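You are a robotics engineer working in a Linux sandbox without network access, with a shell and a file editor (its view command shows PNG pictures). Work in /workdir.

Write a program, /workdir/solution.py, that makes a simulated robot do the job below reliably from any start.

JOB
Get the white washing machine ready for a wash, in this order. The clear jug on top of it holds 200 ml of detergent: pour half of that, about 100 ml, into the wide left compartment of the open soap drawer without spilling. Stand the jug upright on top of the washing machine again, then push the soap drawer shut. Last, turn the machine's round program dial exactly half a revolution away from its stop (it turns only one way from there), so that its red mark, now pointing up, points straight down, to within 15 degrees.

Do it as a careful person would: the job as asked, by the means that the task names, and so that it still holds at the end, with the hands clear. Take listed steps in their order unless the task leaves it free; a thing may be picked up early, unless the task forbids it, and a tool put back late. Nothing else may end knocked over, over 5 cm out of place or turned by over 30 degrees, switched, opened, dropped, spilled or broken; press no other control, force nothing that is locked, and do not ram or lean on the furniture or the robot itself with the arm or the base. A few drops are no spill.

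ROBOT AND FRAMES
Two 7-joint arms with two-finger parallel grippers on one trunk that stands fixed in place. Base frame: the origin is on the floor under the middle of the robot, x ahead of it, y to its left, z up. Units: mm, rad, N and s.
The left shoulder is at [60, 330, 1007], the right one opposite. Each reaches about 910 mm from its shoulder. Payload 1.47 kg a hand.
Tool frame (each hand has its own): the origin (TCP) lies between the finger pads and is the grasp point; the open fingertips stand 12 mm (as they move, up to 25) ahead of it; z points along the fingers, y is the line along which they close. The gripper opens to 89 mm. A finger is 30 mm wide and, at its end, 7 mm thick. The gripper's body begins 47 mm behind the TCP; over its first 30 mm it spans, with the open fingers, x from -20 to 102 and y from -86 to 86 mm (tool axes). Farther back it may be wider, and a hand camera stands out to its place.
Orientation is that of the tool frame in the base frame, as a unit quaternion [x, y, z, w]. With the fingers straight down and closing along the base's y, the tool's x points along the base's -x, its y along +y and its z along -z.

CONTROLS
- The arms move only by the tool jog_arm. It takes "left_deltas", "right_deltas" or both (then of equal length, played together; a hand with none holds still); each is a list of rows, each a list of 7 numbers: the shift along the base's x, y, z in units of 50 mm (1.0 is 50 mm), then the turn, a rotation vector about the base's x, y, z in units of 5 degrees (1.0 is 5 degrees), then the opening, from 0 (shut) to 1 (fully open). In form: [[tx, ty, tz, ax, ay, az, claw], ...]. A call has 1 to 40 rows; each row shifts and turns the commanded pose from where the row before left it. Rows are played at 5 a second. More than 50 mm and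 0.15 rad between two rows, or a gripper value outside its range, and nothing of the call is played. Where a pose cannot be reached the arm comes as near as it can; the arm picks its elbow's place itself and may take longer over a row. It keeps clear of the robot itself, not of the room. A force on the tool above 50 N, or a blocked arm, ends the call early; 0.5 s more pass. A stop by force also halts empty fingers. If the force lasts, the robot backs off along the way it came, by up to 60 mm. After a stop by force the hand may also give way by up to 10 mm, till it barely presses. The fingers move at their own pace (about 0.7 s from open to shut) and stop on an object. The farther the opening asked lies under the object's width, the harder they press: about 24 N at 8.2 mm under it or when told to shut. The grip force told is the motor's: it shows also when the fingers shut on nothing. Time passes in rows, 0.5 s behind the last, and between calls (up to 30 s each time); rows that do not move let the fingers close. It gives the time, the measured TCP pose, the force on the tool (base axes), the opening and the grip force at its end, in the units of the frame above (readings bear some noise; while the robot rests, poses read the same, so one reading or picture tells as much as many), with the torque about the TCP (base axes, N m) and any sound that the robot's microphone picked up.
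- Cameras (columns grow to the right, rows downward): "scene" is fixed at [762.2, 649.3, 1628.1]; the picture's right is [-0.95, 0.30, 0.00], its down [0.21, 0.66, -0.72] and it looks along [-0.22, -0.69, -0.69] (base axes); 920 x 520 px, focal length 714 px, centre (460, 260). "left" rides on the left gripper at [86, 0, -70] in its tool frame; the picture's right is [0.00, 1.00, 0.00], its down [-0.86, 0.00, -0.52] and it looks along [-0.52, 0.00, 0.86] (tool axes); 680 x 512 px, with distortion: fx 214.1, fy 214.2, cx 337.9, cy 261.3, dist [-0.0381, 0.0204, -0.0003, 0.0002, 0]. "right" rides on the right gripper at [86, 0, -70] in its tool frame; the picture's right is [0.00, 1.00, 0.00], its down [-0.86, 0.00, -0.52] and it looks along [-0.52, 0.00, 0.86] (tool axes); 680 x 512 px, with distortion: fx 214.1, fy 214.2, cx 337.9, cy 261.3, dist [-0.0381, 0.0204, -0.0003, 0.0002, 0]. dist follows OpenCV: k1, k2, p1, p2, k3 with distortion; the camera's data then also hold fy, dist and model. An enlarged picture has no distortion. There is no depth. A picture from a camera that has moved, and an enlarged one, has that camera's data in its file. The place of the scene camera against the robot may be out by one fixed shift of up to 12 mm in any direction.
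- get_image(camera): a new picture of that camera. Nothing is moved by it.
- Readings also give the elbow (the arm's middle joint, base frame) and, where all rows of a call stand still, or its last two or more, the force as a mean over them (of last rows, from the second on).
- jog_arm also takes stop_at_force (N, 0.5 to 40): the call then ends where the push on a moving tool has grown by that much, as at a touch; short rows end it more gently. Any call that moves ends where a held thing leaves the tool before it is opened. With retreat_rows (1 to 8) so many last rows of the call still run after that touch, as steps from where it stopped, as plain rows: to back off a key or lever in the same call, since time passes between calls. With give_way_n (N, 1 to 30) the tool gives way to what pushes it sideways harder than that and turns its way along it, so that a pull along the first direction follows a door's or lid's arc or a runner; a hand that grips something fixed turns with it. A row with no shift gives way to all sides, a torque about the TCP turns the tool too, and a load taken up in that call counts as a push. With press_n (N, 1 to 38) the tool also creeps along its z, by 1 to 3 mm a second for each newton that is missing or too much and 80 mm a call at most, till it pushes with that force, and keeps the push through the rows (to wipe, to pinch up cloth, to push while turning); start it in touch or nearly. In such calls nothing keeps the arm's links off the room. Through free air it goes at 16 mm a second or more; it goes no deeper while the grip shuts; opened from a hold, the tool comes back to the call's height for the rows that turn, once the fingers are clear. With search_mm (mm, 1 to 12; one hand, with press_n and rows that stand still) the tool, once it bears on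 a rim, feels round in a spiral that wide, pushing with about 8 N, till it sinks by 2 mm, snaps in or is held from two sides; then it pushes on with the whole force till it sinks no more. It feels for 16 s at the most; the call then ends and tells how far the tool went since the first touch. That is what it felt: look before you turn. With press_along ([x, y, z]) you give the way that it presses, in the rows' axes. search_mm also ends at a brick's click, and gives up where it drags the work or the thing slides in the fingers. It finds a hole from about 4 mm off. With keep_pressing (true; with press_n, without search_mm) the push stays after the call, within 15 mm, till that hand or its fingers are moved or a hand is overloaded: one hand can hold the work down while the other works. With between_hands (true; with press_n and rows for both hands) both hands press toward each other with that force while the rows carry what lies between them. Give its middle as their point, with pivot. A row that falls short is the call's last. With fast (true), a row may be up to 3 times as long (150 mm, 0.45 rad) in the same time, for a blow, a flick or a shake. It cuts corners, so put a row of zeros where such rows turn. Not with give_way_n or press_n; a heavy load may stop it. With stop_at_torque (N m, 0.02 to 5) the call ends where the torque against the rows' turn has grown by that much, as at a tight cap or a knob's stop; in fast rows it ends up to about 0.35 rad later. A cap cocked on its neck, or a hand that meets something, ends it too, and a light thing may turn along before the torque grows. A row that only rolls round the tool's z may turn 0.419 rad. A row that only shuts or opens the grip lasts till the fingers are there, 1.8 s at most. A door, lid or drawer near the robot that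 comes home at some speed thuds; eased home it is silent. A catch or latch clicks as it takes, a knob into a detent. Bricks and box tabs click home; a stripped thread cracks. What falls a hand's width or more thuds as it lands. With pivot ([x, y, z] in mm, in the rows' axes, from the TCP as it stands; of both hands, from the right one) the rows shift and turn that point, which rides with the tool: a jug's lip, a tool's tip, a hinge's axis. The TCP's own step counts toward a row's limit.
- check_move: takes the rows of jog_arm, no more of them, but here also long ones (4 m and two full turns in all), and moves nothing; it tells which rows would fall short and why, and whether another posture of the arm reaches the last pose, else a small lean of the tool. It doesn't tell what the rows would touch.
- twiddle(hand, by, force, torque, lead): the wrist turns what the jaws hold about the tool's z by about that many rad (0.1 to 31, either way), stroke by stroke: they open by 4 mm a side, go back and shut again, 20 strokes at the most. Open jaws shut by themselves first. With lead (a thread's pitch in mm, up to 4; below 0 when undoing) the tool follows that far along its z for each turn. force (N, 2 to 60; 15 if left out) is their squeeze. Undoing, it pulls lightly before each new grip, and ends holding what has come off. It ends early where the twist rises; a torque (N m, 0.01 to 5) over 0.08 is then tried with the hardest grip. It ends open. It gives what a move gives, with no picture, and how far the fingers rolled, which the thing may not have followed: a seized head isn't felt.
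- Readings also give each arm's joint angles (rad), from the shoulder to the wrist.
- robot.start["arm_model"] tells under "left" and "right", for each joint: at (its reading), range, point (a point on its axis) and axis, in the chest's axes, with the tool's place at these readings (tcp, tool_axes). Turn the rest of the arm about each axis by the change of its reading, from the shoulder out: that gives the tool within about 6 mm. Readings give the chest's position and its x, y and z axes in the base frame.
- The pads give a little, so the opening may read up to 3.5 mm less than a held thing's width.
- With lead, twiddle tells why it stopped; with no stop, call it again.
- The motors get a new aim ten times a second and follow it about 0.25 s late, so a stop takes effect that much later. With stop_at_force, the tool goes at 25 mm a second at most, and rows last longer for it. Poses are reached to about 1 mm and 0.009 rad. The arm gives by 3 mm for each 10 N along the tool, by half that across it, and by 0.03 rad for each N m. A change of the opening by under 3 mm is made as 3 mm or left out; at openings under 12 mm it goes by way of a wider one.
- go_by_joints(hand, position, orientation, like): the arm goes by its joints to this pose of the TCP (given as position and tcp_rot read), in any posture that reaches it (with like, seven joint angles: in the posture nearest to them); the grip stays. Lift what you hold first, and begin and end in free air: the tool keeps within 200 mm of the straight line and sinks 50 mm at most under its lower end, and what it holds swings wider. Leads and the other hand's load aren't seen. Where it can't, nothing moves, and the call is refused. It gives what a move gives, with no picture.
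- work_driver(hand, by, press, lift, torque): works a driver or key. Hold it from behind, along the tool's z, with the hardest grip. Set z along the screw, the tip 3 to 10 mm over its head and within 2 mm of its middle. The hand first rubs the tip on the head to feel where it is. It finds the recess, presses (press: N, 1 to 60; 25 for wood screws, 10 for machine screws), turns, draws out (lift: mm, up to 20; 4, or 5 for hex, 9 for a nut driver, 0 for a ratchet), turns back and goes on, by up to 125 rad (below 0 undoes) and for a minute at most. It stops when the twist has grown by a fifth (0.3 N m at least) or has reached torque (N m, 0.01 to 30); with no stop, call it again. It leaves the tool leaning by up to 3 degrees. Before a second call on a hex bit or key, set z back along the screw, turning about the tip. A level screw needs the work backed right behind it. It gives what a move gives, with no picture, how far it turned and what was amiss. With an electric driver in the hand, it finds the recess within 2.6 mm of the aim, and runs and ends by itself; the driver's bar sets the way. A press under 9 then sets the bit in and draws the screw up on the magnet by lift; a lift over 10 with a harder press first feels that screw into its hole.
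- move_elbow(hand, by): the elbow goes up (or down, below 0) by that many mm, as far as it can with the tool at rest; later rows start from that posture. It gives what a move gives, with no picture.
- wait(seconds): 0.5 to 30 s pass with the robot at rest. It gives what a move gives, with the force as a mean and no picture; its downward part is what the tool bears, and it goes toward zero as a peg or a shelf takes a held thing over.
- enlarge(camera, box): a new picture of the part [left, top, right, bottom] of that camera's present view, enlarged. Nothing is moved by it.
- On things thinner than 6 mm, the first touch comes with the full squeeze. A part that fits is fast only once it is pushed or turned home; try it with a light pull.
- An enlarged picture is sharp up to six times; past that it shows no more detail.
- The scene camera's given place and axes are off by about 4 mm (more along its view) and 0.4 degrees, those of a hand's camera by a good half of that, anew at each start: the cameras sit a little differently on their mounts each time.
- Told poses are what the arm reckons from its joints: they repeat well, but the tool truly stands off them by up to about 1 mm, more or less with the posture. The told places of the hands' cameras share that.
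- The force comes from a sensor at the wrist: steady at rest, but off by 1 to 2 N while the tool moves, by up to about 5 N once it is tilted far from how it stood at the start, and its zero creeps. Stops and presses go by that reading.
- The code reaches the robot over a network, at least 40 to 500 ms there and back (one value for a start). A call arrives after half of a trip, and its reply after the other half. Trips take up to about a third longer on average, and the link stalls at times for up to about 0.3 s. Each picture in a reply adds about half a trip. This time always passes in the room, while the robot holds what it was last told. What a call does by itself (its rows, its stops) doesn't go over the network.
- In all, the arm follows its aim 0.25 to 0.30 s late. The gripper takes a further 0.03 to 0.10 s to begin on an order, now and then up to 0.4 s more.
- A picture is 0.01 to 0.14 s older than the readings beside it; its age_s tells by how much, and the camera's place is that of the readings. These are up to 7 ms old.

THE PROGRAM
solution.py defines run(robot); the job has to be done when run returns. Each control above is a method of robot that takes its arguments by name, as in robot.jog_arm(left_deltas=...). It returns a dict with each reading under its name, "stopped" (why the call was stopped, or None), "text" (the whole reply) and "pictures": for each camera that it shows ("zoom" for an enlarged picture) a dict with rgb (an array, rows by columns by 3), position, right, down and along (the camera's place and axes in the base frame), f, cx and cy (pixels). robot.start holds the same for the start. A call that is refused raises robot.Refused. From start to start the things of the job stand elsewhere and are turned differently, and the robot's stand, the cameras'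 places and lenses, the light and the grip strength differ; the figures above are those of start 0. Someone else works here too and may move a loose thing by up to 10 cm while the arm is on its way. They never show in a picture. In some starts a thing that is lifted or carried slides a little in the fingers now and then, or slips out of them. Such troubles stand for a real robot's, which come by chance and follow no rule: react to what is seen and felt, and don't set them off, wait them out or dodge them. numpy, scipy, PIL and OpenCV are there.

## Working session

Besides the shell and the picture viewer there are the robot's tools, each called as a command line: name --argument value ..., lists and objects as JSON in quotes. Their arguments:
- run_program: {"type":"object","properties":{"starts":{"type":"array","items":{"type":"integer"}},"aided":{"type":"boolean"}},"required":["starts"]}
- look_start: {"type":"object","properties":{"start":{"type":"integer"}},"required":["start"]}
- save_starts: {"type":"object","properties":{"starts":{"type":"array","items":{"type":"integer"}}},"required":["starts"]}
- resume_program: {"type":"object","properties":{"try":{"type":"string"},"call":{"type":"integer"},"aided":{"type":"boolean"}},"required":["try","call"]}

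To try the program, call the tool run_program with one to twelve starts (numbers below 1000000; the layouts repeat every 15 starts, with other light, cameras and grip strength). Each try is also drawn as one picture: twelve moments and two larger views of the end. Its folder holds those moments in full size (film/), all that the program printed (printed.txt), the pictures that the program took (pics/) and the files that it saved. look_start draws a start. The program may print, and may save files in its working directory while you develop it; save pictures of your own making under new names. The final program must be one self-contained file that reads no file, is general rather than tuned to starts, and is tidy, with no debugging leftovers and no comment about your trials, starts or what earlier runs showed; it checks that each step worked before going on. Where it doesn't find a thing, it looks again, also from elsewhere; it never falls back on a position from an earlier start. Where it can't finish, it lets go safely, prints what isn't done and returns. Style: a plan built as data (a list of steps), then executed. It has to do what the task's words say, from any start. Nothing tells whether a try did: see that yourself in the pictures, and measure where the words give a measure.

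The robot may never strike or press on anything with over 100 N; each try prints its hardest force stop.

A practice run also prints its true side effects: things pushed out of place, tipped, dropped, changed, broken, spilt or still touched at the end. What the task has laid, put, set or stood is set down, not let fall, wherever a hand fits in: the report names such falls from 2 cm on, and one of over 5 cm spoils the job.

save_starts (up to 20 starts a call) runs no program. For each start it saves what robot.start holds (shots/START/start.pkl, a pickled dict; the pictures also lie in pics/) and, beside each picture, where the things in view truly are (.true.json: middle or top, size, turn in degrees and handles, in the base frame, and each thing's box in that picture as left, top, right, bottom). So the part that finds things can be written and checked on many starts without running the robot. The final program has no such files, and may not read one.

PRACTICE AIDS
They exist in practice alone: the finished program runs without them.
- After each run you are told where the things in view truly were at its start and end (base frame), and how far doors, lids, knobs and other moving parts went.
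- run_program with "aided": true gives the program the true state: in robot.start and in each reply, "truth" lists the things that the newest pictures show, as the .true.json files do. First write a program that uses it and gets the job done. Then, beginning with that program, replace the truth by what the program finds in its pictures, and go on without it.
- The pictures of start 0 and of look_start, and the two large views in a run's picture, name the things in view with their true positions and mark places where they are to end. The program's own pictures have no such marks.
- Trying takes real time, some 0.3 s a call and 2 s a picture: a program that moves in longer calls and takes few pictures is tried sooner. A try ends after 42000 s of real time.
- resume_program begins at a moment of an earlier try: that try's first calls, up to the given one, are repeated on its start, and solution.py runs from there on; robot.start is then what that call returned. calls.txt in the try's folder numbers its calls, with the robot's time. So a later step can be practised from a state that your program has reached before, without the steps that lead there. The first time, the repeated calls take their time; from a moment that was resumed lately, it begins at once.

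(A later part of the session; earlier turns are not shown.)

```bash
cd /workdir; python work/rep.py 023
```

```text
31: 228q31 201q71 200q66 =199 h2.6q40 slid TIP79.38 9q26 117q71 118q67 =117 h0.9q40 TIP80.64 9q35 98q73 100q67 =100 h0.5q40 h0.7q42 down3.83 blue0.84 slide2.00 dq1.05 m-0.65 dq0.99 m87.63 dq1.03 m179.57 t371.3
32: 212q74 201q66 =200 h1.4q41 TIP79.30 109q76 106q67 =106 h1.4q40 h5.1q47 slid down3.65 blue1.00 slide1.00 dq0.99 m0.14 dq0.98 m86.71 dq0.98 m179.57 t239.9
34: 199q76 202q67 =202 h0.4q42 TIP79.16 107q78 108q66 =108 h0.5q43 h1.1q42 down2.48 [60 jog_arm ['shut_drawer'] right hand out of reach, approached as far as the arm can: row ] [62 jog_arm ['clear_hands'] right hand out of reach, approached as far as the arm can: row ] t168.7
35: NOJUG MISS NOJUG MISS 201q62 204q75 =203 h1.3q44 TIP79.08 83q66 85q77 =84 h1.0q42 h1.0q46 down0.87 blue0.73 slide-5.00 dq0.98 m-0.23 dq1.00 m87.28 dq1.02 m179.62 t285.4
36: 222q51 203q79 203q76 =202 h0.7q42 TIP79.13 107q50 109q74 =109 h0.8q42 h0.7q50 down1.48 blue0.93 slide-5.00 dq1.02 m-0.43 dq0.94 m87.95 dq0.99 m-179.06 t267.7
38: 210q67 203q77 =202 h1.1q42 TIP79.15 114q69 115q75 =114 h3.8q45 slid TIP79.79 96q69 97q74 =97 h1.5q47 h1.9q46 down3.78 blue1.00 slide2.00 dq1.04 m-0.14 dq0.94 m87.44 dq0.99 m179.62 t275.7
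39: 239q48 201q68 201q73 =201 h1.5q41 TIP79.26 116q56 106q66 =105 h0.8q43 h2.8q40 down6.33 blue0.93 slide-3.00 dq1.01 m-0.22 dq0.93 m87.32 dq0.99 m179.62 t236.2
40: 205q64 201q70 =201 h2.5q42 TIP79.25 109q65 108q68 =107 h4.4q43 slid h2.4q50 down6.78 blue1.00 slide-1.00 dq0.82 m5.12 dq0.89 m86.48 dq0.96 m179.62 t222.7
41: 210q75 227q63 201q67 =200 h0.3q45 TIP79.31 113q75 107q61 =107 h0.3q41 h0.4q43 down2.14 blue0.89 slide-8.00 dq0.98 m-0.81 dq0.88 m88.82 dq0.91 m-178.96 t265.9
42: 201q71 199q81 =199 h2.7q39 TIP79.43 78q70 63q75 72q75 =71 h9.7q39 slid h1.6q40 down6.06 blue0.86 slide0.00 dq1.02 m-0.43 dq0.99 m86.81 dq1.03 m179.50 t258.1
44: 215q72 199q61 200q68 =200 h1.0q44 TIP79.35 109q77 102q65 =102 h1.2q46 h1.6q44 down2.96 blue1.00 slide0.00 dq0.87 m-0.12 dq0.88 m87.73 dq0.97 m-179.35 t233.0
45: 193q51 203q78 =202 h0.9q42 TIP79.16 37q35 109q79 108q76 =107 h0.6q39 h1.1q44 down0.68 blue0.95 slide-1.00 dq1.03 m-0.38 dq0.99 m86.99 dq1.03 m179.62 t245.6
```

```bash
cd /workdir; ls; ls src work; wc -l src/*.py; cat src/a_head.py src/b_arm.py
```

```text
pics
runs
shots
solution.py
src
start0
work
src:
a_head.py
b_arm.py
c_paths.py
d_view.py
e_find.py
f_job.py

work:
base.py
build.sh
cal_drawer.py
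cal_jug.py
col.py
data.py
dev2.py
dev_aided.py
dial_plan.py
dial_plan2.py
dial_plan3.py
dial_plan4.py
edit.py
exp_base.py
ikfit.py
kin.py
lib.py
m1.py
m2.py
m3.py
m4.py
ov0.png
ov1.png
ov2.png
overview.py
plan2.py
plan_test.py
reach.py
rep.py
rep.sh
spy.py
t.png
t_dial.py
t_hand.py
t_held.py
t_jug.py
t_level.py
t_machine.py
t_near.py
t_rest.py
t_roll.py
t_things.py
t_watch.py
tile.py
v1.py
v2.py
v3.py
x1.py
x2.py
  137 src/a_head.py
  197 src/b_arm.py
  161 src/c_paths.py
   87 src/d_view.py
  313 src/e_find.py
  439 src/f_job.py
 1334 total
"""Ready a washing machine: dose detergent, stand the jug back, shut the drawer, set the dial.

Lengths are in mm and angles in degrees (joint angles in rad). A pose is a 4 x 4 matrix.
Machine frame: origin on the floor under the middle of the front panel, x into the machine.
Jug frame: origin in the middle of its foot, z up its axis, x toward its handle.
"""
import collections
import functools
import itertools

import cv2
import numpy as np
from scipy.spatial.transform import Rotation

X, Y, Z = np.eye(3)

# The job.
DOSE_ML = 100.0
DIAL_GOAL = 180.0

# The make of the washing machine, in its own frame; the drawer's x counts from its panel's face.
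TOP_Z, HALF_WIDTH, DEPTH = 850.0, 298.0, 550.0
TRAY_Z, TRAY_FRONT = 812.5, 21.0
TRAY_WALLS = (100.2, 142.2, 186.5, 272.8)
PANEL_Z, PANEL_THICK, PANEL_Y = 819.0, 18.0, (85.0, 295.0)
LEDGE_Z, LEDGE_OUT, LEDGE_Y = 766.0, 26.0, (130.0, 250.0)
DIAL_Y, DIAL_Z, DIAL_HEIGHT = 5.0, 776.0, 21.5

# The make of the jug, in its own frame.
JUG_HEIGHT, FOOT_RADIUS, RIM_RADIUS, JUG_WALL, JUG_FLOOR = 150.0, 45.2, 50.5, 3.0, 3.4
BAR_X, BAR_RADIUS = 90.2, 5.8
HANDLE = np.array([(x, 0, z) for x, z in (
    (53, 130), (61, 129.2), (69, 128.2), (78, 127.5), (86.7, 123.7), (90, 115), (90.5, 106), (90, 97), (90, 88),
    (90.5, 79), (90, 70), (88.5, 62), (85, 53.8), (77.3, 49.2), (67.8, 46.6), (58.6, 43.5), (50.2, 41.2))])


class Unfinished(Exception):
    """A step could not be done or could not be confirmed."""


class Slipped(Unfinished):
    """The jug is no longer between the fingers."""


# ---------------------------------------------------------------------------------- geometry

def shift(x=0.0, y=0.0, z=0.0):
    pose = np.eye(4)
    pose[:3, 3] = x, y, z
    return pose


def turn(axis, degrees):
    pose = np.eye(4)
    pose[:3, :3] = Rotation.from_rotvec(np.radians(degrees) * np.asarray(axis)).as_matrix()
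    return pose


def aim(heading, pitch, roll=0.0):
    """Tool orientation: fingers toward a heading, pitched down, camera on top at roll 0."""
    return turn(Z, heading) @ turn(Y, 90 + pitch) @ turn(Z, 180 + roll)


def apply(pose, points):
    return np.asarray(points, float) @ pose[:3, :3].T + pose[:3, 3]


def wrap(degrees):
    return (degrees + 180.0) % 360.0 - 180.0


def yaw_of(pose):
    return np.degrees(np.arctan2(pose[1, 0], pose[0, 0]))


def tilt_of(pose):
    return np.degrees(np.arccos(np.clip(pose[2, 2], -1, 1)))


def rotation_between(a, b):
    return Rotation.from_matrix(b[:3, :3] @ a[:3, :3].T).as_rotvec()


def apart(a, b):
    """Distance and angle between two poses."""
    return np.linalg.norm(b[:3, 3] - a[:3, 3]), np.degrees(np.linalg.norm(rotation_between(a, b)))


def blend(a, b, shares):
    """Poses at these shares of the straight way from a to b."""
    shares = np.asarray(shares, float)[:, None]
    poses = np.tile(np.eye(4), (len(shares), 1, 1))
    poses[:, :3, :3] = Rotation.from_rotvec(shares * rotation_between(a, b)).as_matrix() @ a[:3, :3]
    poses[:, :3, 3] = a[:3, 3] + shares * (b[:3, 3] - a[:3, 3])
    return poses


def route(stops, mm, degrees):
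    """Small steps through the stops, without the first stop."""
    poses = []
    for a, b in zip(stops, stops[1:]):
        distance, angle = apart(a, b)
        count = int(np.ceil(max(distance / mm, angle / degrees, 1)))
        poses.extend(blend(a, b, np.arange(1, count + 1) / count))
    return poses


def ring(radius, z, count=48):
    angles = np.linspace(0, 2 * np.pi, count, endpoint=False)
    return np.c_[radius * np.cos(angles), radius * np.sin(angles), np.full(count, z)]


def jug_radius(z):
    return FOOT_RADIUS + (RIM_RADIUS - FOOT_RADIUS) * z / JUG_HEIGHT


def volume(level):
    """Millilitres in the jug when its axis is covered to this height."""
    low, high = jug_radius(JUG_FLOOR) - JUG_WALL, jug_radius(level) - JUG_WALL
    return np.pi * (level - JUG_FLOOR) * (low * low + low * high + high * high) / 3000


def corners(low, high):
    return np.array(list(itertools.product(*zip(low, high))), float)


def round_jug(jug, margin):
    """Corners of a box round the jug and its handle."""
    return apply(jug, corners(np.array([-RIM_RADIUS, -RIM_RADIUS, 0]) - margin,
                              np.array([BAR_X + BAR_RADIUS, RIM_RADIUS, JUG_HEIGHT]) + margin))


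def box_distance(points, boxes):
    """Distance of each point from the nearest of the boxes, given as (low corner, high corner)."""
    points = points[..., None, :]
    outside = np.maximum(np.maximum(boxes[:, 0] - points, points - boxes[:, 1]), 0)
    return np.sqrt((outside ** 2).sum(-1).min(-1))


# -------------------------------------------------------------------------------------- arms

# Spheres (x, y, z, radius) round the hand in the tool frame, and the robot's own stand.
HAND_SPHERES = np.array([(0, 0, -247, 56), (0, 0, -200, 50), (0, 0, -160, 52), (0, 0, -115, 52),
                         (0, 0, -85, 45), (0, 45, -60, 22), (0, -45, -60, 22), (86, 0, -75, 28),
                         (60, 0, -110, 20), (-40, 0, -96, 26)], float)
STAND = np.array([[(-200, -460, 0), (175, 460, 740)], [(-145, -45, 0), (-55, 45, 1900)]], float)


class Arm:
    """One arm: its readings, its moves and a model that foresees how it follows a path."""

    def __init__(self, robot, name):
        self.robot, self.name, self.other = robot, name, None
        self.side = 1.0 if name == "left" else -1.0
        model = robot.start["arm_model"][name]
        chest = np.array(robot.start["chest position"], float)
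        self.zero = np.array(model["at"])
        self.low, self.high = np.array(model["range"]).T
        self.points = np.array(model["point"]) + chest
        self.axes = np.array(model["axis"]) / np.linalg.norm(model["axis"], axis=1)[:, None]
        self.tool = shift(*(model["tcp"] + chest))
        self.tool[:3, :3] = np.array(model["tool_axes"]).T
        self.read(robot.start)
        self.camera = np.linalg.inv(self.pose) @ View(robot.start["pictures"][name]).pose
        self.goal, self.opening, self.clicks = self.pose, 1.0, 0

    def read(self, reply):
        self.pose = shift(*reply[self.name + "_position"])
        self.pose[:3, :3] = Rotation.from_quat(reply[self.name + "_tcp_rot"]).as_matrix()
        self.joints = np.array(reply[self.name + "_joint angles"])
        self.force = np.array(reply[self.name + "_wrist_force"])
        self.gap = reply[self.name + "_finger_gap"]
        return reply

    def rows(self, poses):
        return [[*map(float, (b[:3, 3] - a[:3, 3]) / 50), *map(float, np.degrees(rotation_between(a, b)) / 5),
                 self.opening] for a, b in zip([self.goal, *poses], poses)]

    def play(self, poses, **options):
        """Play the poses as rows; returns why the arm was stopped, or None."""
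        for first in range(0, len(poses), 40):
            part = route([self.goal, poses[first]], 45, 8)[:-1] + list(poses[first:first + 40])
            for chunk in filter(None, (part[:-40], part[-40:])):
                reply = self.read(self.robot.jog_arm(**{self.name + "_deltas": self.rows(chunk)}, **options))
                self.goal = self.pose if reply["stopped"] else chunk[-1]
                self.clicks += reply["text"].count("click")
                if reply["stopped"]:
                    return reply["stopped"]
        return None

    def follow(self, poses):
        """Play the poses in free air and make sure that the hand got there."""
        stopped = self.play(poses)
        self.goal = self.pose
        distance, angle = apart(self.pose, poses[-1])
        if stopped or distance > 8 or angle > 3:
            raise Unfinished(f"the {self.name} hand did not get where it was sent ({stopped or 'out of reach'})")

    def move(self, *stops, mm=35.0, degrees=7.0):
        self.follow(route([self.goal, *stops], mm, degrees))

    def set_opening(self, opening):
        self.opening = opening
        self.play([self.goal] * 5)

    def forward(self, joints):
        """Tool poses, joint points and joint axes for a batch of postures."""
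        rot, origin = np.tile(np.eye(3), (len(joints), 1, 1)), np.zeros((len(joints), 3))
        points, axes = [], []
        for point, axis, angle in zip(self.points, self.axes, (joints - self.zero).T):
            points.append(rot @ point + origin)
            axes.append(rot @ axis)
            skew = np.cross(np.eye(3), axis)
            rot = rot @ (np.eye(3) + np.sin(angle)[:, None, None] * skew
                         + (1 - np.cos(angle))[:, None, None] * (skew @ skew))
            origin = points[-1] - rot @ point
        poses = np.tile(np.eye(4), (len(joints), 1, 1))
        poses[:, :3, :3], poses[:, :3, 3] = rot, origin
        return poses @ self.tool, np.stack(points, 1), np.stack(axes, 1)

    def solve(self, goals, joints, rounds):
        """Least-motion inverse kinematics, as the arm's own; returns postures and which arrived."""
        for left in range(rounds, -1, -1):
            poses, points, axes = self.forward(joints)
            error = np.c_[(goals[:, :3, 3] - poses[:, :3, 3]) / 300,
                          np.cross(poses[:, :3, :3], goals[:, :3, :3], axis=1).sum(2) / 2]
            if not left:
                facing = np.einsum("nij,nij->n", poses[:, :3, :3], goals[:, :3, :3]) > 2
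                return joints, facing & (np.linalg.norm(error, axis=1) < 0.006)
            jacobian = np.concatenate([np.cross(axes, poses[:, None, :3, 3] - points) / 300, axes], 2)
            gram = jacobian.transpose(0, 2, 1) @ jacobian + 1e-3 * np.eye(6)
            step = (jacobian @ np.linalg.solve(gram, error[..., None]))[..., 0]
            step /= np.maximum(1, np.abs(step).max(1, keepdims=True) / 0.4)
            joints = np.clip(joints + step, self.low, self.high)

    def spheres(self, joints):
        """Centres and radii of spheres round the links and the hand; the upper arm comes first."""
        poses, points, _ = self.forward(joints)
        shoulder, elbow, wrist = points[:, 1], points[:, 3], points[:, 5]
        links = [(shoulder + elbow) / 2, elbow, (2 * elbow + wrist) / 3, (elbow + 2 * wrist) / 3, wrist]
        hand = HAND_SPHERES[:, :3] @ poses[:, :3, :3].transpose(0, 2, 1) + poses[:, None, :3, 3]
        return np.concatenate([np.stack(links, 1), hand], 1), np.r_[85, 100, 80, 60, 80, HAND_SPHERES[:, 3]]

    def ease(self, joints, room):
        """How easy each posture is: 1 with ample room and joint travel, 0 or less where it is unfit."""
        centres, radii = self.spheres(joints)
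        base = self.points[0]
        column = np.array([[(*(base[:2] - 45), 700), (*(base[:2] + 45), base[2] + 40)]])
        others = self.other.spheres(self.other.joints[None])[0][0]
        between = np.linalg.norm(centres[:, :, None] - others[:7], axis=-1) - radii[:, None] - radii[:7]
        clear = np.minimum.reduce([(room.distance(centres) - radii).min(1), between.min((1, 2)) - 40,
                                   (box_distance(centres[:, 3:], column) - radii[3:]).min(1) - 25])
        travel = np.minimum(joints - self.low, self.high - joints).min(1)
        bent = joints[:, 3] - 0.6
        return np.minimum.reduce([(clear - 4) / 25, (travel - 0.1) / 0.45, bent / 0.55, np.ones(len(joints))])

    def foresee(self, paths, joints, room):
        """Follow a batch of paths from these postures; returns the last postures and the least ease."""
        joints, least = joints.copy(), self.ease(joints, room)
        for goals in paths.transpose(1, 0, 2, 3):
            live = np.flatnonzero(least > 0)
            if not len(live):
                break
            new, arrived = self.solve(goals[live], joints[live], 3)
            calm = (0.7 - np.abs(new - joints[live]).max(1)) / 0.35
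            least[live] = np.where(arrived, np.minimum.reduce([least[live], calm, self.ease(new, room)]), -1)
            joints[live] = new
        return joints, least

    def can_follow(self, path, room):
        path = np.array(route([self.pose, *path], 30, 8))
        return self.foresee(path[None], self.joints[None], room)[1][0] > 0

    def best_start(self, ways, room, tries):
        """Choose a way and the posture to begin it in; returns (score, way, posture) or None."""
        paths = [route([way.stops[0], *way.stops], 30, 8) for way in ways]
        length = max(map(len, paths))
        paths = np.array([path + path[-1:] * (length - len(path)) for path in paths])
        index = np.repeat(np.arange(len(paths)), tries)
        seeds = np.random.default_rng(0).uniform(0.8 * self.low + 0.2 * self.high,
                                                 0.2 * self.low + 0.8 * self.high, (len(index), 7))
        joints, arrived = self.solve(paths[index, 0], seeds, 25)
        index, joints = index[arrived], joints[arrived]
        if not len(index):
            return None
        least = self.foresee(paths[index], joints, room)[1]
        for share in np.linspace(0.1, 0.9, 9):
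            least[self.ease(self.joints + share * (joints - self.joints), room) < -0.6] = -1
        merits = np.array([way.merit for way in ways])[index] - 0.02 * np.abs(joints - self.joints).sum(1)
        score = np.where(least > 0, np.sqrt(np.abs(least)) + merits, -np.inf)
        best = np.argmax(score)
        return (score[best], ways[index[best]], joints[best]) if least[best] > 0 else None

    def swing(self, pose, posture):
        """Go by the joints through free air; returns whether the hand got there."""
        try:
            reply = self.read(self.robot.go_by_joints(
                hand=self.name, position=pose[:3, 3].tolist(), like=posture.tolist(),
                orientation=Rotation.from_matrix(pose[:3, :3]).as_quat().tolist()))
        except self.robot.Refused:
            return False
        self.goal = self.pose
        if reply["stopped"]:
            raise Unfinished(f"the {self.name} arm was stopped on its way ({reply['stopped']})")
        return apart(self.pose, pose)[0] < 10


class Room:
    """What the arms keep clear of: the machine, what stands on and beside it, and the robot itself."""

    def __init__(self, machine, slide, things=()):
        self.machine, self.slide, self.things = machine, slide, list(things)

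    def beside(self, jug):
        """The same room with the jug in it."""
        points = apply(np.linalg.inv(self.machine), round_jug(jug, 5))
        return Room(self.machine, self.slide, [*self.things, [points.min(0), points.max(0)]])

    def furniture(self):
        """The machine with the furniture in line with it, and the drawer's tray, panel and ledge."""
        face = -self.slide
        return np.array([[(0, -2000, 0), (DEPTH, 2000, TOP_Z)],
                         [(face, TRAY_WALLS[0], 730), (0, TRAY_WALLS[-1], TRAY_Z)],
                         [(face, PANEL_Y[0], 720), (face + PANEL_THICK, PANEL_Y[1], PANEL_Z)],
                         [(face - LEDGE_OUT, LEDGE_Y[0], 745), (face, LEDGE_Y[1], LEDGE_Z)]])

    def distance(self, points):
        keep_out = [[(-90, -2000, 0), (0, 2000, 680)],
                    [(20, -2000, 0), (DEPTH, -HALF_WIDTH - 10, 1130)],
                    [(50, HALF_WIDTH + 250, 0), (DEPTH, 2000, 980)],
                    [(140, HALF_WIDTH + 60, 0), (DEPTH, 2000, 1060)],
                    [(310, -2000, 1230), (DEPTH, 2000, 2000)]]
        boxes = np.array([*self.furniture(), *keep_out, *self.things], float)
        return np.minimum(box_distance(apply(np.linalg.inv(self.machine), points), boxes), box_distance(points, STAND))
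```

```bash
cd /workdir; cat src/c_paths.py src/d_view.py
```

```text
# ------------------------------------------------------------------------------------- paths

GRIP_Z, LOW_LIFT, HIGH_LIFT = 95.0, 25.0, 95.0
LAST_TILT, ROCK = 84.0, 7.0
FINGERTIP, DIAL_REACH = 24.5, 30.0
LIP = np.array([-RIM_RADIUS, 0.0, JUG_HEIGHT])
JUG_SKIN = np.vstack([ring(jug_radius(z), z, 24) for z in np.linspace(0, JUG_HEIGHT, 31)])

# One way to do a step: the tool's stops, how much it is preferred, and what else the step has to know of it.
Way = collections.namedtuple("Way", "stops merit detail", defaults=(0.0, None))


def parking(side):
    return shift(170, side * 480, 1170) @ turn(Y, 180) @ turn(Z, side * 90)


def gate(room, pose):
    """The pose carried up into the free air before the machine, where the arm may swing."""
    x, y, _ = apply(np.linalg.inv(room.machine), pose[:3, 3])
    free = pose.copy()
    free[:3, 3] = apply(room.machine, (min(x, -40), np.clip(y, -60, 280), 1130))
    return free


def handle_grip(side, swing, pitch):
    """Tool pose in the jug frame with one finger through the handle; swing 90 is square to it."""
    return shift(BAR_X, 0, GRIP_Z) @ aim(side * (swing - 180), pitch) @ shift(z=-4)


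def to_handle(grip):
    """Stops on the way to a grip of the handle: high, near, and just before it."""
    return [shift(z=90) @ grip @ shift(z=-110), shift(z=15) @ grip @ shift(z=-85), grip @ shift(z=-50)]


def to_rim(pinch):
    """The stop on the way down to a pinch of the rim."""
    return [shift(z=70) @ pinch]


class PourPath:
    """The jug's poses while it tips over the wide compartment, its handle toward a bearing."""

    def __init__(self, room, bearing):
        self.room, self.bearing = room, bearing
        middle = ((TRAY_FRONT - room.slide) / 2 - 8, (TRAY_WALLS[2] + TRAY_WALLS[3]) / 2, 0)
        self.spot = middle + 12 * turn(Z, bearing)[:3, 0]
        self.tilts = np.arange(0.0, LAST_TILT + 1, 2)
        boxes, heights = room.furniture(), []
        for tilt in self.tilts:
            skin = apply(self.placed(tilt, 0.0), JUG_SKIN)[:, None]
            over = ((skin[..., :2] > boxes[:, 0, :2] - 12) & (skin[..., :2] < boxes[:, 1, :2] + 12)).all(-1)
            heights.append((boxes[:, 1, 2] - skin[..., 2])[over].max() + 14)
        margin = np.interp(self.tilts, (0, 50, 66), (TOP_Z + HIGH_LIFT + JUG_HEIGHT - heights[0], 25, 0))
        self.heights = np.maximum.accumulate((heights + margin)[::-1])[::-1]

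    def placed(self, tilt, height):
        return shift(*self.spot[:2], height) @ turn(Z, self.bearing) @ turn(Y, -tilt) @ shift(*-LIP)

    def at(self, tilt):
        return self.room.machine @ self.placed(tilt, np.interp(tilt, self.tilts, self.heights))

    def between(self, first, last, step):
        count = int(np.ceil(abs(last - first) / step)) + 1
        return [self.at(tilt) for tilt in np.linspace(first, last, count + 1)[1:]]


def rocked(jug, grip):
    """The tipped jug rolled a little about its own axis, so that the hand rises."""
    return jug @ turn(Z, ROCK * np.sign(grip[1, 2]))


def lifted(room, jug, toward):
    """The standing jug raised just enough to be carried straight to another pose."""
    track = apply(np.linalg.inv(room.machine), np.linspace(jug[:3, 3], toward[:3, 3], 30))
    tops = [box[1, 2] for box in np.array(room.things)
            if box_distance(track[:, :2], box[None, :, :2]).min() < RIM_RADIUS + 5]
    return shift(z=min(max([TOP_Z, *tops]) - TOP_Z + LOW_LIFT, HIGH_LIFT)) @ jug


def pouring_ways(room, jug):
    """Ways to take the jug by its handle and tip it over the drawer; the detail is (grip, pour path)."""
    pours = [PourPath(room, bearing) for bearing in (70, 90, 115, 145, 180, 215, 245, 270, 290)]
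    ways = []
    for side, swing, pitch, pour in itertools.product((1, -1), (80, 70, 60), (12, 24), pours):
        heading = side * (swing - 180)
        if abs(wrap(yaw_of(jug) + heading)) > 115 or abs(wrap(pour.bearing + heading)) > 100:
            continue
        grip = handle_grip(side, swing, pitch)
        carried = [jug, *route([jug, lifted(room, jug, pour.at(0)), pour.at(0)], 30, 8),
                   *pour.between(0, LAST_TILT, 8), rocked(pour.at(LAST_TILT), grip)]
        stops = to_handle(jug @ grip) + [pose @ grip for pose in carried]
        merit = -0.008 * (pour.heights[-5] - TRAY_Z) - 0.01 * (80 - swing)
        ways.append(Way([gate(room, stops[0]), *stops], merit, (grip, pour)))
    return ways


def turning_ways(room, jug):
    """Ways to pinch the jug's rim and stand it with its handle to one side; the detail is (pinch, new pose)."""
    x, y, _ = apply(np.linalg.inv(room.machine), jug[:3, 3])
    spot = apply(room.machine, (np.clip(x, 80, max(130, x - 100)), y, TOP_Z))
    ways = []
    for heading, side, pitch, yaw in itertools.product(range(-75, 76, 30), (1, -1), (80, 65, 50), (95, -95)):
        by = wrap(yaw - yaw_of(jug))
        if abs(heading + by) > 100 or abs(wrap(heading + 90 * side - yaw_of(jug))) < 45:
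            continue
        pinch = turn(Z, heading - yaw_of(jug)) @ shift(0, side * (RIM_RADIUS - 2.5), JUG_HEIGHT - 3) @ aim(0, pitch)
        new = shift(*spot) @ turn(Z, yaw)
        carried = [jug, *route([jug, shift(z=10) @ jug, shift(z=10) @ new, new], 10, 5)]
        stops = to_rim(jug @ pinch) + [pose @ pinch for pose in carried] + to_rim(new @ pinch)
        ways.append(Way([gate(room, stops[0]), *stops, gate(room, stops[-1])], 0.01 * pitch - 0.002 * abs(by),
                        (pinch, new)))
    return ways


def watching_ways(arm, jug):
    """Ways for the free hand to see the held jug from the side, past the other arm; the detail is the bearing."""
    centres, radii = arm.other.spheres(arm.other.joints[None])
    centres = np.vstack([centres[0], apply(arm.other.pose, [(0, 0, -25)])])
    radii, target = np.r_[radii, 25], apply(jug, (0, 0, 25))
    ways = []
    for bearing, reach, rise, roll in itertools.product(range(60, 181, 20), (260, 340), (6, 12, 36), (0, 90, -90)):
        sight = aim(arm.side * bearing + 180, rise, roll)
        hidden = np.linalg.norm(target - np.arange(30, reach, 15)[:, None, None] * sight[:3, 2] - centres, axis=-1)
        clear = (hidden - radii).min()
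        if clear > 20:
            look = shift(*target) @ sight @ shift(z=-reach) @ turn(Y, 12) @ shift(*-arm.camera[:3, 3])
            start = look.copy()
            start[:3, 3] = parking(arm.side)[:3, 3] + 50 * X
            ways.append(Way([start, look], 0.02 * min(clear, 55) - 0.01 * rise - 0.001 * reach, bearing))
    return ways


def pushing_ways(room):
    """Ways to push the drawer's panel with shut fingertips: gate, looking place, start, end, and away."""
    ways = []
    for heading, pitch in itertools.product((-30, 0, 30), (25, 40)):
        tips = apply(aim(heading, pitch), corners((-15, -7, FINGERTIP), (15, 7, FINGERTIP)))
        flush = room.machine @ shift(*(np.array([0, np.mean(PANEL_Y), PANEL_Z - 13]) - tips[tips[:, 0].argmax()]))
        stops = [flush @ shift(x, 0, z) @ aim(heading, pitch) for x, z in (
            (-room.slide - 30, 110), (-room.slide - 25, 0), (0, 0), (-70, 0), (-150, 110))]
        ways.append(Way([gate(room, stops[0]), *stops, gate(room, stops[-1])]))
    return ways


def on_dial(dial, roll):
    """Tool pose with the fingertips round the dial, just short of the panel."""
    return dial @ shift(-DIAL_REACH) @ aim(0, 0, roll)


def dial_ways(room, dial):
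    """Ways to come down over the dial and give it quarter turns; the detail is (resting roll, first roll)."""
    ways = []
    for first in (-105, -90, -70, -45, -20, 0):
        resting = np.clip(0, first, first + 90)
        rest = on_dial(dial, resting)
        look = shift(-10, 0, 75) @ rest
        strokes = [on_dial(dial, first + roll) for roll in (0, 90, 0, 90)]
        ways.append(Way([gate(room, look), look, rest, *strokes, rest, look], 0.0, (resting, first)))
    return ways


# ----------------------------------------------------------------------------------- cameras

class View:
    """A picture with its camera's place and lens, and the measures that are read from it."""

    def __init__(self, picture):
        self.rgb = np.asarray(picture["rgb"])
        self.pose = shift(*picture["position"])
        self.pose[:3, :3] = np.array([picture["right"], picture["down"], picture["along"]]).T
        self.focal = np.array([picture["f"], picture.get("fy") or picture["f"]], float)
        self.centre = np.array([picture["cx"], picture["cy"]], float)
        self.bend = picture["dist"][:2] if picture.get("dist") is not None else (0.0, 0.0)
        self.size = np.array(self.rgb.shape[1::-1])
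        self.shades = np.log(self.rgb.astype(np.float32) + 12)
        self.fields = {}

    def project(self, points, pose=None):
        pose = self.pose if pose is None else pose
        local = (np.asarray(points, float) - pose[:3, 3]) @ pose[:3, :3]
        flat = local[..., :2] / np.maximum(local[..., 2:], 1.0)
        r2 = np.minimum((flat ** 2).sum(-1, keepdims=True), 4.0)
        return self.centre + self.focal * flat * (1 + self.bend[0] * r2 + self.bend[1] * r2 ** 2)

    def pixels_per_mm(self, point):
        return self.focal[0] / max((point - self.pose[:3, 3]) @ self.pose[:3, 2], 30.0)

    def sample(self, image, pixels):
        """The image's values at these pixels; 0 outside it."""
        flat = np.clip(pixels, -9, 9999).astype(np.float32).reshape(-1, 2)
        padded = np.resize(flat, (-(-len(flat) // 1024), 1024, 2))
        values = cv2.remap(image, padded, None, cv2.INTER_LINEAR)
        return values.reshape(-1, *image.shape[2:])[:len(flat)].reshape(*pixels.shape[:-1], *image.shape[2:])

    def crests(self):
        """Thin edges, each pixel with its direction as a doubled angle; faint ones count nearly in full."""
        tint = self.shades - self.shades.mean(2, keepdims=True)
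        layers = cv2.GaussianBlur(np.dstack([self.shades.mean(2), 1.2 * tint]), (0, 0), 1.3)
        dx, dy = (cv2.Sobel(layers, cv2.CV_32F, *order) for order in ((1, 0), (0, 1)))
        power = (dx * dx + dy * dy).sum(2)
        field = np.dstack([(dx * dx - dy * dy).sum(2), 2 * (dx * dy).sum(2)])
        angle = np.arctan2(field[..., 1], field[..., 0]) / 2
        across = np.dstack([np.cos(angle), np.sin(angle)])
        pixels = np.dstack(np.meshgrid(*map(np.arange, self.size)))
        crest = power >= np.maximum(self.sample(power, pixels + across), self.sample(power, pixels - across))
        return field * (crest / (power + 14 * np.percentile(power, 30) + 1e-4))[..., None]

    def inkiness(self):
        """High where the picture is dark and blue."""
        return cv2.GaussianBlur(self.shades[..., 2] - 2 * self.shades[..., 0], (0, 0), 1.0)

    def edge_field(self, spread):
        """The thin edges spread over so many pixels, at their full height."""
        spread = round(max(spread, 1.0), 1)
        if spread not in self.fields:
            self.fields[spread] = cv2.GaussianBlur(self.crests, (0, 0), spread) * (2.5 * spread)
        return self.fields[spread]

    def edge_match(self, edges, spread):
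        """How well each edge piece (two points) lies on an edge of the picture, from -1 to 1."""
        ends = self.project(edges)
        u, v = np.moveaxis(ends[..., 1, :] - ends[..., 0, :], -1, 0)
        field = self.sample(self.edge_field(spread), ends.mean(-2))
        return (field[..., 0] * (v * v - u * u) - field[..., 1] * 2 * u * v) / (u * u + v * v + 1e-9)


class Eyes:
    """Takes pictures, whole or enlarged round given points."""

    def __init__(self, robot, arms):
        self.robot, self.arms = robot, arms
        self.lenses = {name: View(picture) for name, picture in robot.start["pictures"].items()}

    def whole(self, camera):
        return View(self.robot.get_image(camera=camera)["pictures"][camera])

    def close_up(self, camera, points):
        lens = self.lenses[camera]
        pose = self.arms[camera].pose @ self.arms[camera].camera if camera in self.arms else lens.pose
        pixels = lens.project(points, pose)
        low = np.clip(pixels.min(0), 0, lens.size - 60)
        high = np.clip(pixels.max(0), low + 60, lens.size)
        box = [int(value) for value in (*low, *high)]
        return View(self.robot.enlarge(camera=camera, box=box)["pictures"]["zoom"])
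```

```bash
cd /workdir; cat src/f_job.py
```

```text
# ---------------------------------------------------------------------------------------- job

# Places to look over the machine from: x, y to the arm's side, z, heading toward the middle, pitch.
LOOKOUTS = ((330, 170, 1180, 15, 62), (300, 230, 1200, 22, 72), (350, 150, 1200, 5, 55))
JUG_OPENING, DIAL_OPENING = 0.4, 0.85
# The level of 200 ml in the jug, and how far the jug sags in the fingers.
FULL_LEVEL, SAG = 38.0, 0.6
# What the jug keeps when tipped this far and rocked, and how much more runs out for each further degree.
KEPT_ML, KEPT_TILT, ML_PER_DEGREE = 100.0, 80.0, 12.5
# The first pour aims so far short of the dose; a dose that lacks less than the second figure is enough.
AIM_SHORT_ML, NEAR_ENOUGH_ML = 8.0, 8.0


class Job:
    """The steps of the job, and what has been seen and is held."""

    def __init__(self, robot):
        self.robot = robot
        self.arms = left, right = Arm(robot, "left"), Arm(robot, "right")
        left.other, right.other = right, left
        self.eyes = Eyes(robot, {arm.name: arm for arm in self.arms})
        self.room, self.jug, self.level = None, None, FULL_LEVEL
        self.holder, self.grip, self.pour, self.tilt = None, None, None, 0.0

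    # Getting about

    def begin(self, ways, room, arms=None, least=-np.inf, tries=40):
        """Swing the best placed arm to the start of the best way; returns (arm, way), or two Nones."""
        open_ways = {arm: list(ways) for arm in arms or self.arms}
        for _ in range(4):
            offers = [(arm.best_start(own, room, tries), arm) for arm, own in open_ways.items() if own]
            offers = [(*offer, arm) for offer, arm in offers if offer and offer[0] > least]
            if not offers:
                break
            _, way, posture, arm = max(offers, key=lambda offer: offer[0])
            if arm.swing(way.stops[0], posture) and arm.can_follow(way.stops, room):
                return arm, way
            open_ways[arm] = [other for other in open_ways[arm] if other is not way]
            if len(way.stops) > 1:
                self.go(arm, parking(arm.side))
        return None, None

    def go(self, arm, pose):
        """Bring an empty hand to a pose in the free air."""
        if self.room is None or arm.can_follow([pose], self.room):
            arm.move(pose)
        else:
            self.begin([Way([pose])], self.room, [arm], tries=200)
            if apart(arm.pose, pose)[0] > 20:
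                raise Unfinished(f"the {arm.name} arm finds no way through the free air")

    def park(self):
        for arm in self.arms:
            if apart(arm.pose, parking(arm.side))[0] > 20:
                self.go(arm, parking(arm.side))

    def clear_hands(self):
        """Open each low hand a little and draw it back along its fingers into the free air."""
        for arm in self.arms:
            if arm.pose[2, 3] < 1120 and self.room is not None:
                arm.set_opening(max(arm.opening, JUG_OPENING, min(1.0, (arm.gap + 25) / 89)))
                back = arm.goal @ shift(z=-70)
                arm.move(back, gate(self.room, back), mm=15)

    def lookouts(self):
        """Take both hands from one lookout to the next, and yield their pictures from each."""
        for x, y, z, heading, pitch in LOOKOUTS:
            for arm in self.arms:
                self.go(arm, shift(x, arm.side * y, z) @ aim(-arm.side * heading, pitch, 180))
            yield {arm.name: self.eyes.whole(arm.name) for arm in self.arms}

    # Finding

    def find_machine(self):
        for views in self.lookouts():
            rough = spot_drawer(list(views.values()))
            front = apply(shift(*rough[:2]) @ turn(Z, rough[2]), corners((-40, -45, 740), (200, 315, TOP_Z)))
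            fits = [fit_machine(self.eyes.close_up(camera, front), rough) for camera in views]
            found = np.array([fit for fit, drawer, body in fits if drawer > 0.52 and body > 0.2])
            if len(found) == len(views) and np.ptp(found, axis=0).max() < 18:
                x, y, yaw, slide = found.mean(0)
                self.room = Room(shift(x, y) @ turn(Z, yaw), slide)
                return
        raise Unfinished("the washing machine's open drawer was not seen")

    def see_jug(self, cameras, place, expected_yaw=None):
        """The standing jug's pose from close-ups round a place, or None."""
        if expected_yaw is None:
            box = place + corners((-120, -120, -15), (120, 120, 170))
        else:
            box = round_jug(shift(*place) @ turn(Z, expected_yaw), 25)
        fits = {camera: fit_jug(self.eyes.close_up(camera, box), place, self.level) for camera in cameras}
        fits = {camera: fit for camera, fit in fits.items() if fit.quality > 0.4}
        places = [fit.place for camera, fit in fits.items() if camera != "scene"]
        if not places:
            return None
        handles = np.mean([fit.handles for fit in fits.values()], 0)
        if expected_yaw is not None:
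            handles += 0.2 * np.exp(-(wrap(YAWS - expected_yaw) / 20) ** 2)
        elif len(fits) < 2 or handles.max() < 0.3:
            return None
        return shift(*np.mean(places, 0), TOP_Z) @ turn(Z, YAWS[handles.argmax()])

    def find_jug(self):
        for views in self.lookouts():
            place = spot_jug(list(views.values()), self.room.machine)
            self.jug = self.see_jug([*views, "scene"], place)
            if self.jug is not None:
                self.park()
                views["scene"] = self.eyes.whole("scene")
                self.room.things = find_things(views.values(), self.room.machine, self.jug)
                return
        raise Unfinished("the jug was not seen standing on the machine")

    # The jug

    def take_hold(self, arm, grip, way_to, widths):
        """Close in on the jug, looking from each stop, and grip it; backs out if it has moved or isn't felt."""
        arm.opening, trail, leeway = JUG_OPENING, [arm.goal], 25
        for index in range(len(way_to(grip))):
            arm.move(way_to(self.jug @ grip)[index], mm=15 if index else 35)
            trail.append(arm.goal)
            seen = self.see_jug([arm.name], self.jug[:3, 3], yaw_of(self.jug))
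            if seen is None or max(apart(seen, self.jug)) > leeway:
                break
            self.jug, leeway = seen, 12
        else:
            trail.append(way_to(self.jug @ grip)[-1])
            arm.move(trail[-1], self.jug @ grip, mm=10)
            arm.set_opening(0.0)
            if widths[0] < arm.gap < widths[1]:
                self.holder, self.grip = arm, grip
                return True
            arm.set_opening(JUG_OPENING)
        arm.move(*reversed(trail), mm=20)
        return False

    def carry(self, poses):
        """Take the held jug through these poses of its own."""
        arm = self.holder
        try:
            arm.follow([pose @ self.grip for pose in poses])
        finally:
            if arm.gap < 1.5:
                self.holder = None
                raise Slipped("the jug slipped out of the fingers")

    def held_jug(self):
        return self.holder.pose @ np.linalg.inv(self.grip)

    def set_down(self, place):
        """Lower the held jug till the top takes its weight, and open the fingers."""
        arm = self.holder
        height = np.clip(self.held_jug()[2, 3] - TOP_Z, 10, 22)
        self.carry(route([self.held_jug(), shift(z=height) @ place], 6, 3))
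        touched = arm.play(route([arm.goal, shift(z=-12) @ place @ self.grip], 2, 2), stop_at_force=3.0)
        if not touched:
            raise Unfinished("the machine's top was not felt under the jug")
        self.jug = shift(*self.held_jug()[:2, 3], TOP_Z) @ turn(Z, yaw_of(self.held_jug()))
        arm.set_opening(JUG_OPENING)
        self.holder = None

    def turn_jug(self):
        """Stand the jug with its handle to one side, where a hand can take it; False if no arm can."""
        arm, way = self.begin(turning_ways(self.room, self.jug), self.room)
        if arm is None:
            return False
        pinch, new = way.detail
        if self.take_hold(arm, pinch, to_rim, (2, 14)):
            self.carry(route([self.jug, shift(z=10) @ self.jug, shift(z=10) @ new], 8, 4))
            self.set_down(new)
            arm.move(*to_rim(arm.goal), mm=10)
            arm.move(way.stops[-1])
        return True

    def fetch_jug(self, least):
        """Bring the jug over the drawer by its handle, or turn it if that is hard; returns whether it is there."""
        ways = pouring_ways(self.room, self.jug)
        arm, way = self.begin(ways, self.room, least=least)
        if arm is None:
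            if self.turn_jug():
                return False
            arm, way = self.begin(ways, self.room)
        if arm is None:
            raise Unfinished("no arm reaches the jug")
        grip, self.pour = way.detail
        if not self.take_hold(arm, grip, to_handle, (7, 16)):
            return False
        raised = lifted(self.room, self.jug, self.pour.at(0))
        self.carry(route([self.jug, raised], 8, 3) + route([raised, self.pour.at(0)], 15, 4))
        return True

    def take_jug(self):
        for attempt in range(6):
            try:
                if self.fetch_jug(0.15 if attempt < 3 else -np.inf):
                    return
            except Slipped:
                self.clear_hands()
            self.park()
            self.find_jug()
        raise Unfinished("the jug's handle could not be gripped")

    def tip_to(self, tilt):
        """Tip the jug about its lip, slowly where the detergent runs."""
        bounds = (0, 58, 70, LAST_TILT)
        stretches = list(zip(bounds, bounds[1:], (2.5, 1.2, 0.5)))
        poses = []
        for low, high, step in stretches if tilt > self.tilt else stretches[::-1]:
            first, last = np.clip((self.tilt, tilt), low, high)
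            if first != last:
                poses += self.pour.between(first, last, step if tilt > self.tilt else max(step, 1.2))
        try:
            self.carry(poses)
            self.tilt = tilt
        except Unfinished:
            self.tilt = tilt_of(self.held_jug()) if self.holder else 0.0
            raise

    def drain(self, tilt):
        """Tip the jug, rock it so that all that can run out at this tilt does, and right it again."""
        self.tip_to(tilt)
        tipped = self.pour.at(tilt)
        rolled = rocked(tipped, self.grip)
        for stops in ((tipped, rolled), (rolled, tipped)):
            self.carry(route(stops, 10, 1.4))
            self.robot.wait(seconds=3)
        self.tip_to(0.0)

    def level_readings(self):
        """Yield fits of the held jug: the scene camera's, then the free hand's from one side after another."""
        jug, watcher = self.held_jug(), self.holder.other
        yield fit_level(self.eyes.close_up("scene", round_jug(jug, 15)), jug)
        ways = watching_ways(watcher, jug)
        for _ in range(3):
            _, way = self.begin(ways, self.room.beside(jug), [watcher], tries=20)
            if way is None:
                return
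            watcher.move(way.stops[1])
            view = self.eyes.close_up(watcher.name, round_jug(jug, 15))
            watcher.move(way.stops[0])
            yield fit_level(view, jug)
            ways = [other for other in ways if other.detail != way.detail]

    def measure(self):
        """What is in the held jug in ml, read till two views agree."""
        fits = []
        for fit in filter(lambda fit: fit.quality > 0.5, self.level_readings()):
            if any(abs(fit.level - other.level) < 2 for other in fits):
                fits = [fit]
                break
            fits.append(fit)
        if not fits:
            raise Unfinished("the level in the jug was not seen")
        self.level = max(fits, key=lambda fit: fit.quality).level
        return volume(self.level)

    def follow_slide(self):
        """Look whether the upright jug has slid in the fingers; if so, take that for its grip and return True."""
        expected = self.held_jug()
        view = self.eyes.close_up(self.holder.name, round_jug(expected, 12))
        seen, quality = fit_jug_in_hand(view, expected, self.level)
        twist = np.linalg.inv(expected) @ seen @ turn(Y, SAG)
        twist[:3, 3] = 0
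        if quality < 0.27 or apart(np.eye(4), twist)[1] < 3.0:
            return False
        bar = shift(BAR_X, 0, GRIP_Z)
        self.grip = bar @ np.linalg.inv(twist) @ np.linalg.inv(bar) @ self.grip
        return True

    def pour_dose(self):
        full = self.measure()
        self.follow_slide()
        by_rule = KEPT_TILT + (KEPT_ML - (full - DOSE_ML)) / ML_PER_DEGREE
        tilt, left = by_rule - AIM_SHORT_ML / ML_PER_DEGREE, full
        for _ in range(5):
            self.drain(min(tilt, LAST_TILT))
            left = self.measure()
            slid, missing = self.follow_slide(), DOSE_ML - (full - left)
            if missing < NEAR_ENOUGH_ML:
                print(f"About {full - left:.0f} ml of {full:.0f} ml were poured.")
                return
            tilt += min((missing - 2) / ML_PER_DEGREE, 2.5)
            if slid:
                tilt = min(tilt, by_rule)
        raise Unfinished(f"only {full - left:.0f} ml came out of the jug")

    def put_jug_back(self):
        """Set the held jug down where it stood and draw the hand out of its handle."""
        arm = self.holder
        if self.tilt:
            self.tip_to(0.0)
        self.carry(route([self.held_jug(), lifted(self.room, self.jug, self.pour.at(0))], 15, 4))
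        self.follow_slide()
        self.set_down(self.jug)
        high, near, before = to_handle(arm.goal)
        arm.move(before, near, mm=12)
        arm.move(high)

    def stand_jug(self):
        arm = self.holder
        try:
            self.put_jug_back()
            seen = self.see_jug([arm.name, "scene"], self.jug[:3, 3], yaw_of(self.jug))
            arm.move(gate(self.room, arm.goal))
        except Slipped:
            seen = None
            self.clear_hands()
        self.park()
        if seen is None:
            self.find_jug()
        else:
            self.jug = seen

    # The machine's front

    def shut_drawer(self):
        opened, shut = self.room, Room(self.room.machine, 0, self.room.things).beside(self.jug)
        arm, way = self.begin(pushing_ways(opened), shut)
        if arm is None:
            raise Unfinished("no arm reaches the drawer")
        _, look, start, flush, clear, away, out = way.stops
        front = apply(opened.machine, corners((-opened.slide - 40, 65, 740), (30, 315, TOP_Z)))
        arm.opening = 1.0
        arm.move(look)
        views = (self.eyes.close_up(camera, front) for camera in (arm.name, "scene"))
        if not any(detergent_in_drawer(view, opened) > 0.15 for view in views):
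            raise Unfinished("no detergent is seen in the wide compartment")
        inward = opened.machine[:3, 0]
        for _ in range(2):
            arm.opening, arm.clicks = 0.0, 0
            arm.move(start)
            arm.play(route([start, shift(*-15 * inward) @ flush], 5, 2), stop_at_force=38.0)
            for force in (20.0, 38.0):
                if not arm.clicks:
                    arm.play(route([arm.goal, shift(*20 * inward) @ flush], 2, 2), stop_at_force=force)
            arm.move(clear, mm=20)
            arm.opening = 1.0
            arm.move(away)
            if seen_slide(self.eyes.close_up(arm.name, front), opened.machine) < (15 if arm.clicks else 7):
                self.room = shut
                arm.move(out)
                self.park()
                return
        raise Unfinished("the drawer did not go home")

    def see_dial(self, arm, dial):
        """The dial's pose and where its mark points, or two Nones."""
        view = self.eyes.close_up(arm.name, apply(dial, corners((-DIAL_HEIGHT, -45, -45), (0, 45, 45))))
        seen, quality = fit_dial([view], dial)
        angle = mark_angle(view, seen) if quality > 0.55 else None
        return (None, None) if angle is None else (seen, angle)

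    def twist_dial(self, arm, dial, first, last):
        """Grip the dial at one roll and turn it to another, shifting the hand to where it is not pushed aside."""
        arm.move(on_dial(dial, first))
        free = arm.force
        arm.set_opening(0.0)
        if not 44 < arm.gap < 58:
            arm.set_opening(DIAL_OPENING)
            raise Unfinished("the dial was not felt between the fingers")
        for roll in np.linspace(first, last, int(np.ceil(abs(last - first) / 23)) + 1):
            push = dial[:3, :3].T @ (arm.force - free)
            dial = dial @ shift(0, *np.clip(0.1 * push[1:], -2.5, 2.5))
            if arm.play(route([arm.goal, on_dial(dial, roll)], 5, 4), stop_at_torque=0.7):
                break
        arm.set_opening(DIAL_OPENING)

    def turn_dial(self):
        dial = self.room.machine @ shift(0, DIAL_Y, DIAL_Z)
        arm, way = self.begin(dial_ways(self.room, dial), self.room, tries=100)
        if arm is None:
            raise Unfinished("no arm reaches the dial")
        resting, first = way.detail
        arm.opening = DIAL_OPENING
        for offset in ((0, 0, 0), (-40, 0, -30), (-40, 30, 10)):
            arm.move(shift(*offset) @ way.stops[1])
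            seen, angle = self.see_dial(arm, dial)
            if seen is not None:
                break
        else:
            raise Unfinished("the dial was not seen")
        dial, direction = seen, 1
        above = shift(-10, 0, 75) @ on_dial(dial, resting)
        arm.move(above, on_dial(dial, resting), mm=10)
        for _ in range(6):
            remaining = wrap(DIAL_GOAL - angle) if abs(angle) > 20 else direction * DIAL_GOAL
            if abs(remaining) < 5:
                arm.move(above, mm=15)
                arm.move(way.stops[0])
                return
            begin = first if remaining > 0 else first + 90
            self.twist_dial(arm, dial, begin, begin + np.clip(remaining, -90, 90))
            arm.move(on_dial(dial, resting))
            angle = self.see_dial(arm, dial)[1]
            if angle is None:
                arm.move(above, mm=15)
                angle = self.see_dial(arm, dial)[1]
                if angle is None:
                    raise Unfinished("the dial's red mark was not seen")
                arm.move(on_dial(dial, resting), mm=10)
            if abs(angle) < 20:
                direction = -direction
        raise Unfinished("the dial's red mark does not point down")

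    def let_go(self):
        """After a failed step: stand the jug back if it is held, and draw the hands back."""
        if self.holder is not None:
            self.put_jug_back()
        self.clear_hands()


PLAN = [
    ("find the washing machine", Job.find_machine),
    ("find the jug", Job.find_jug),
    ("bring the jug over the drawer", Job.take_jug),
    ("pour half of the detergent into the wide compartment", Job.pour_dose),
    ("stand the jug on the machine", Job.stand_jug),
    ("shut the soap drawer", Job.shut_drawer),
    ("turn the dial half a revolution", Job.turn_dial),
    ("move the hands clear", Job.park),
]


def run(robot):
    job = Job(robot)
    for index, (_, step) in enumerate(PLAN):
        try:
            step(job)
        except (Unfinished, robot.Refused) as trouble:
            print(f"Stopped: {trouble}. Not done: {'; '.join(name for name, _ in PLAN[index:])}.")
            try:
                job.let_go()
            except (Unfinished, robot.Refused) as trouble:
                print(f"The hands could not be cleared: {trouble}.")
            return
    print("The washing machine is ready.")
```

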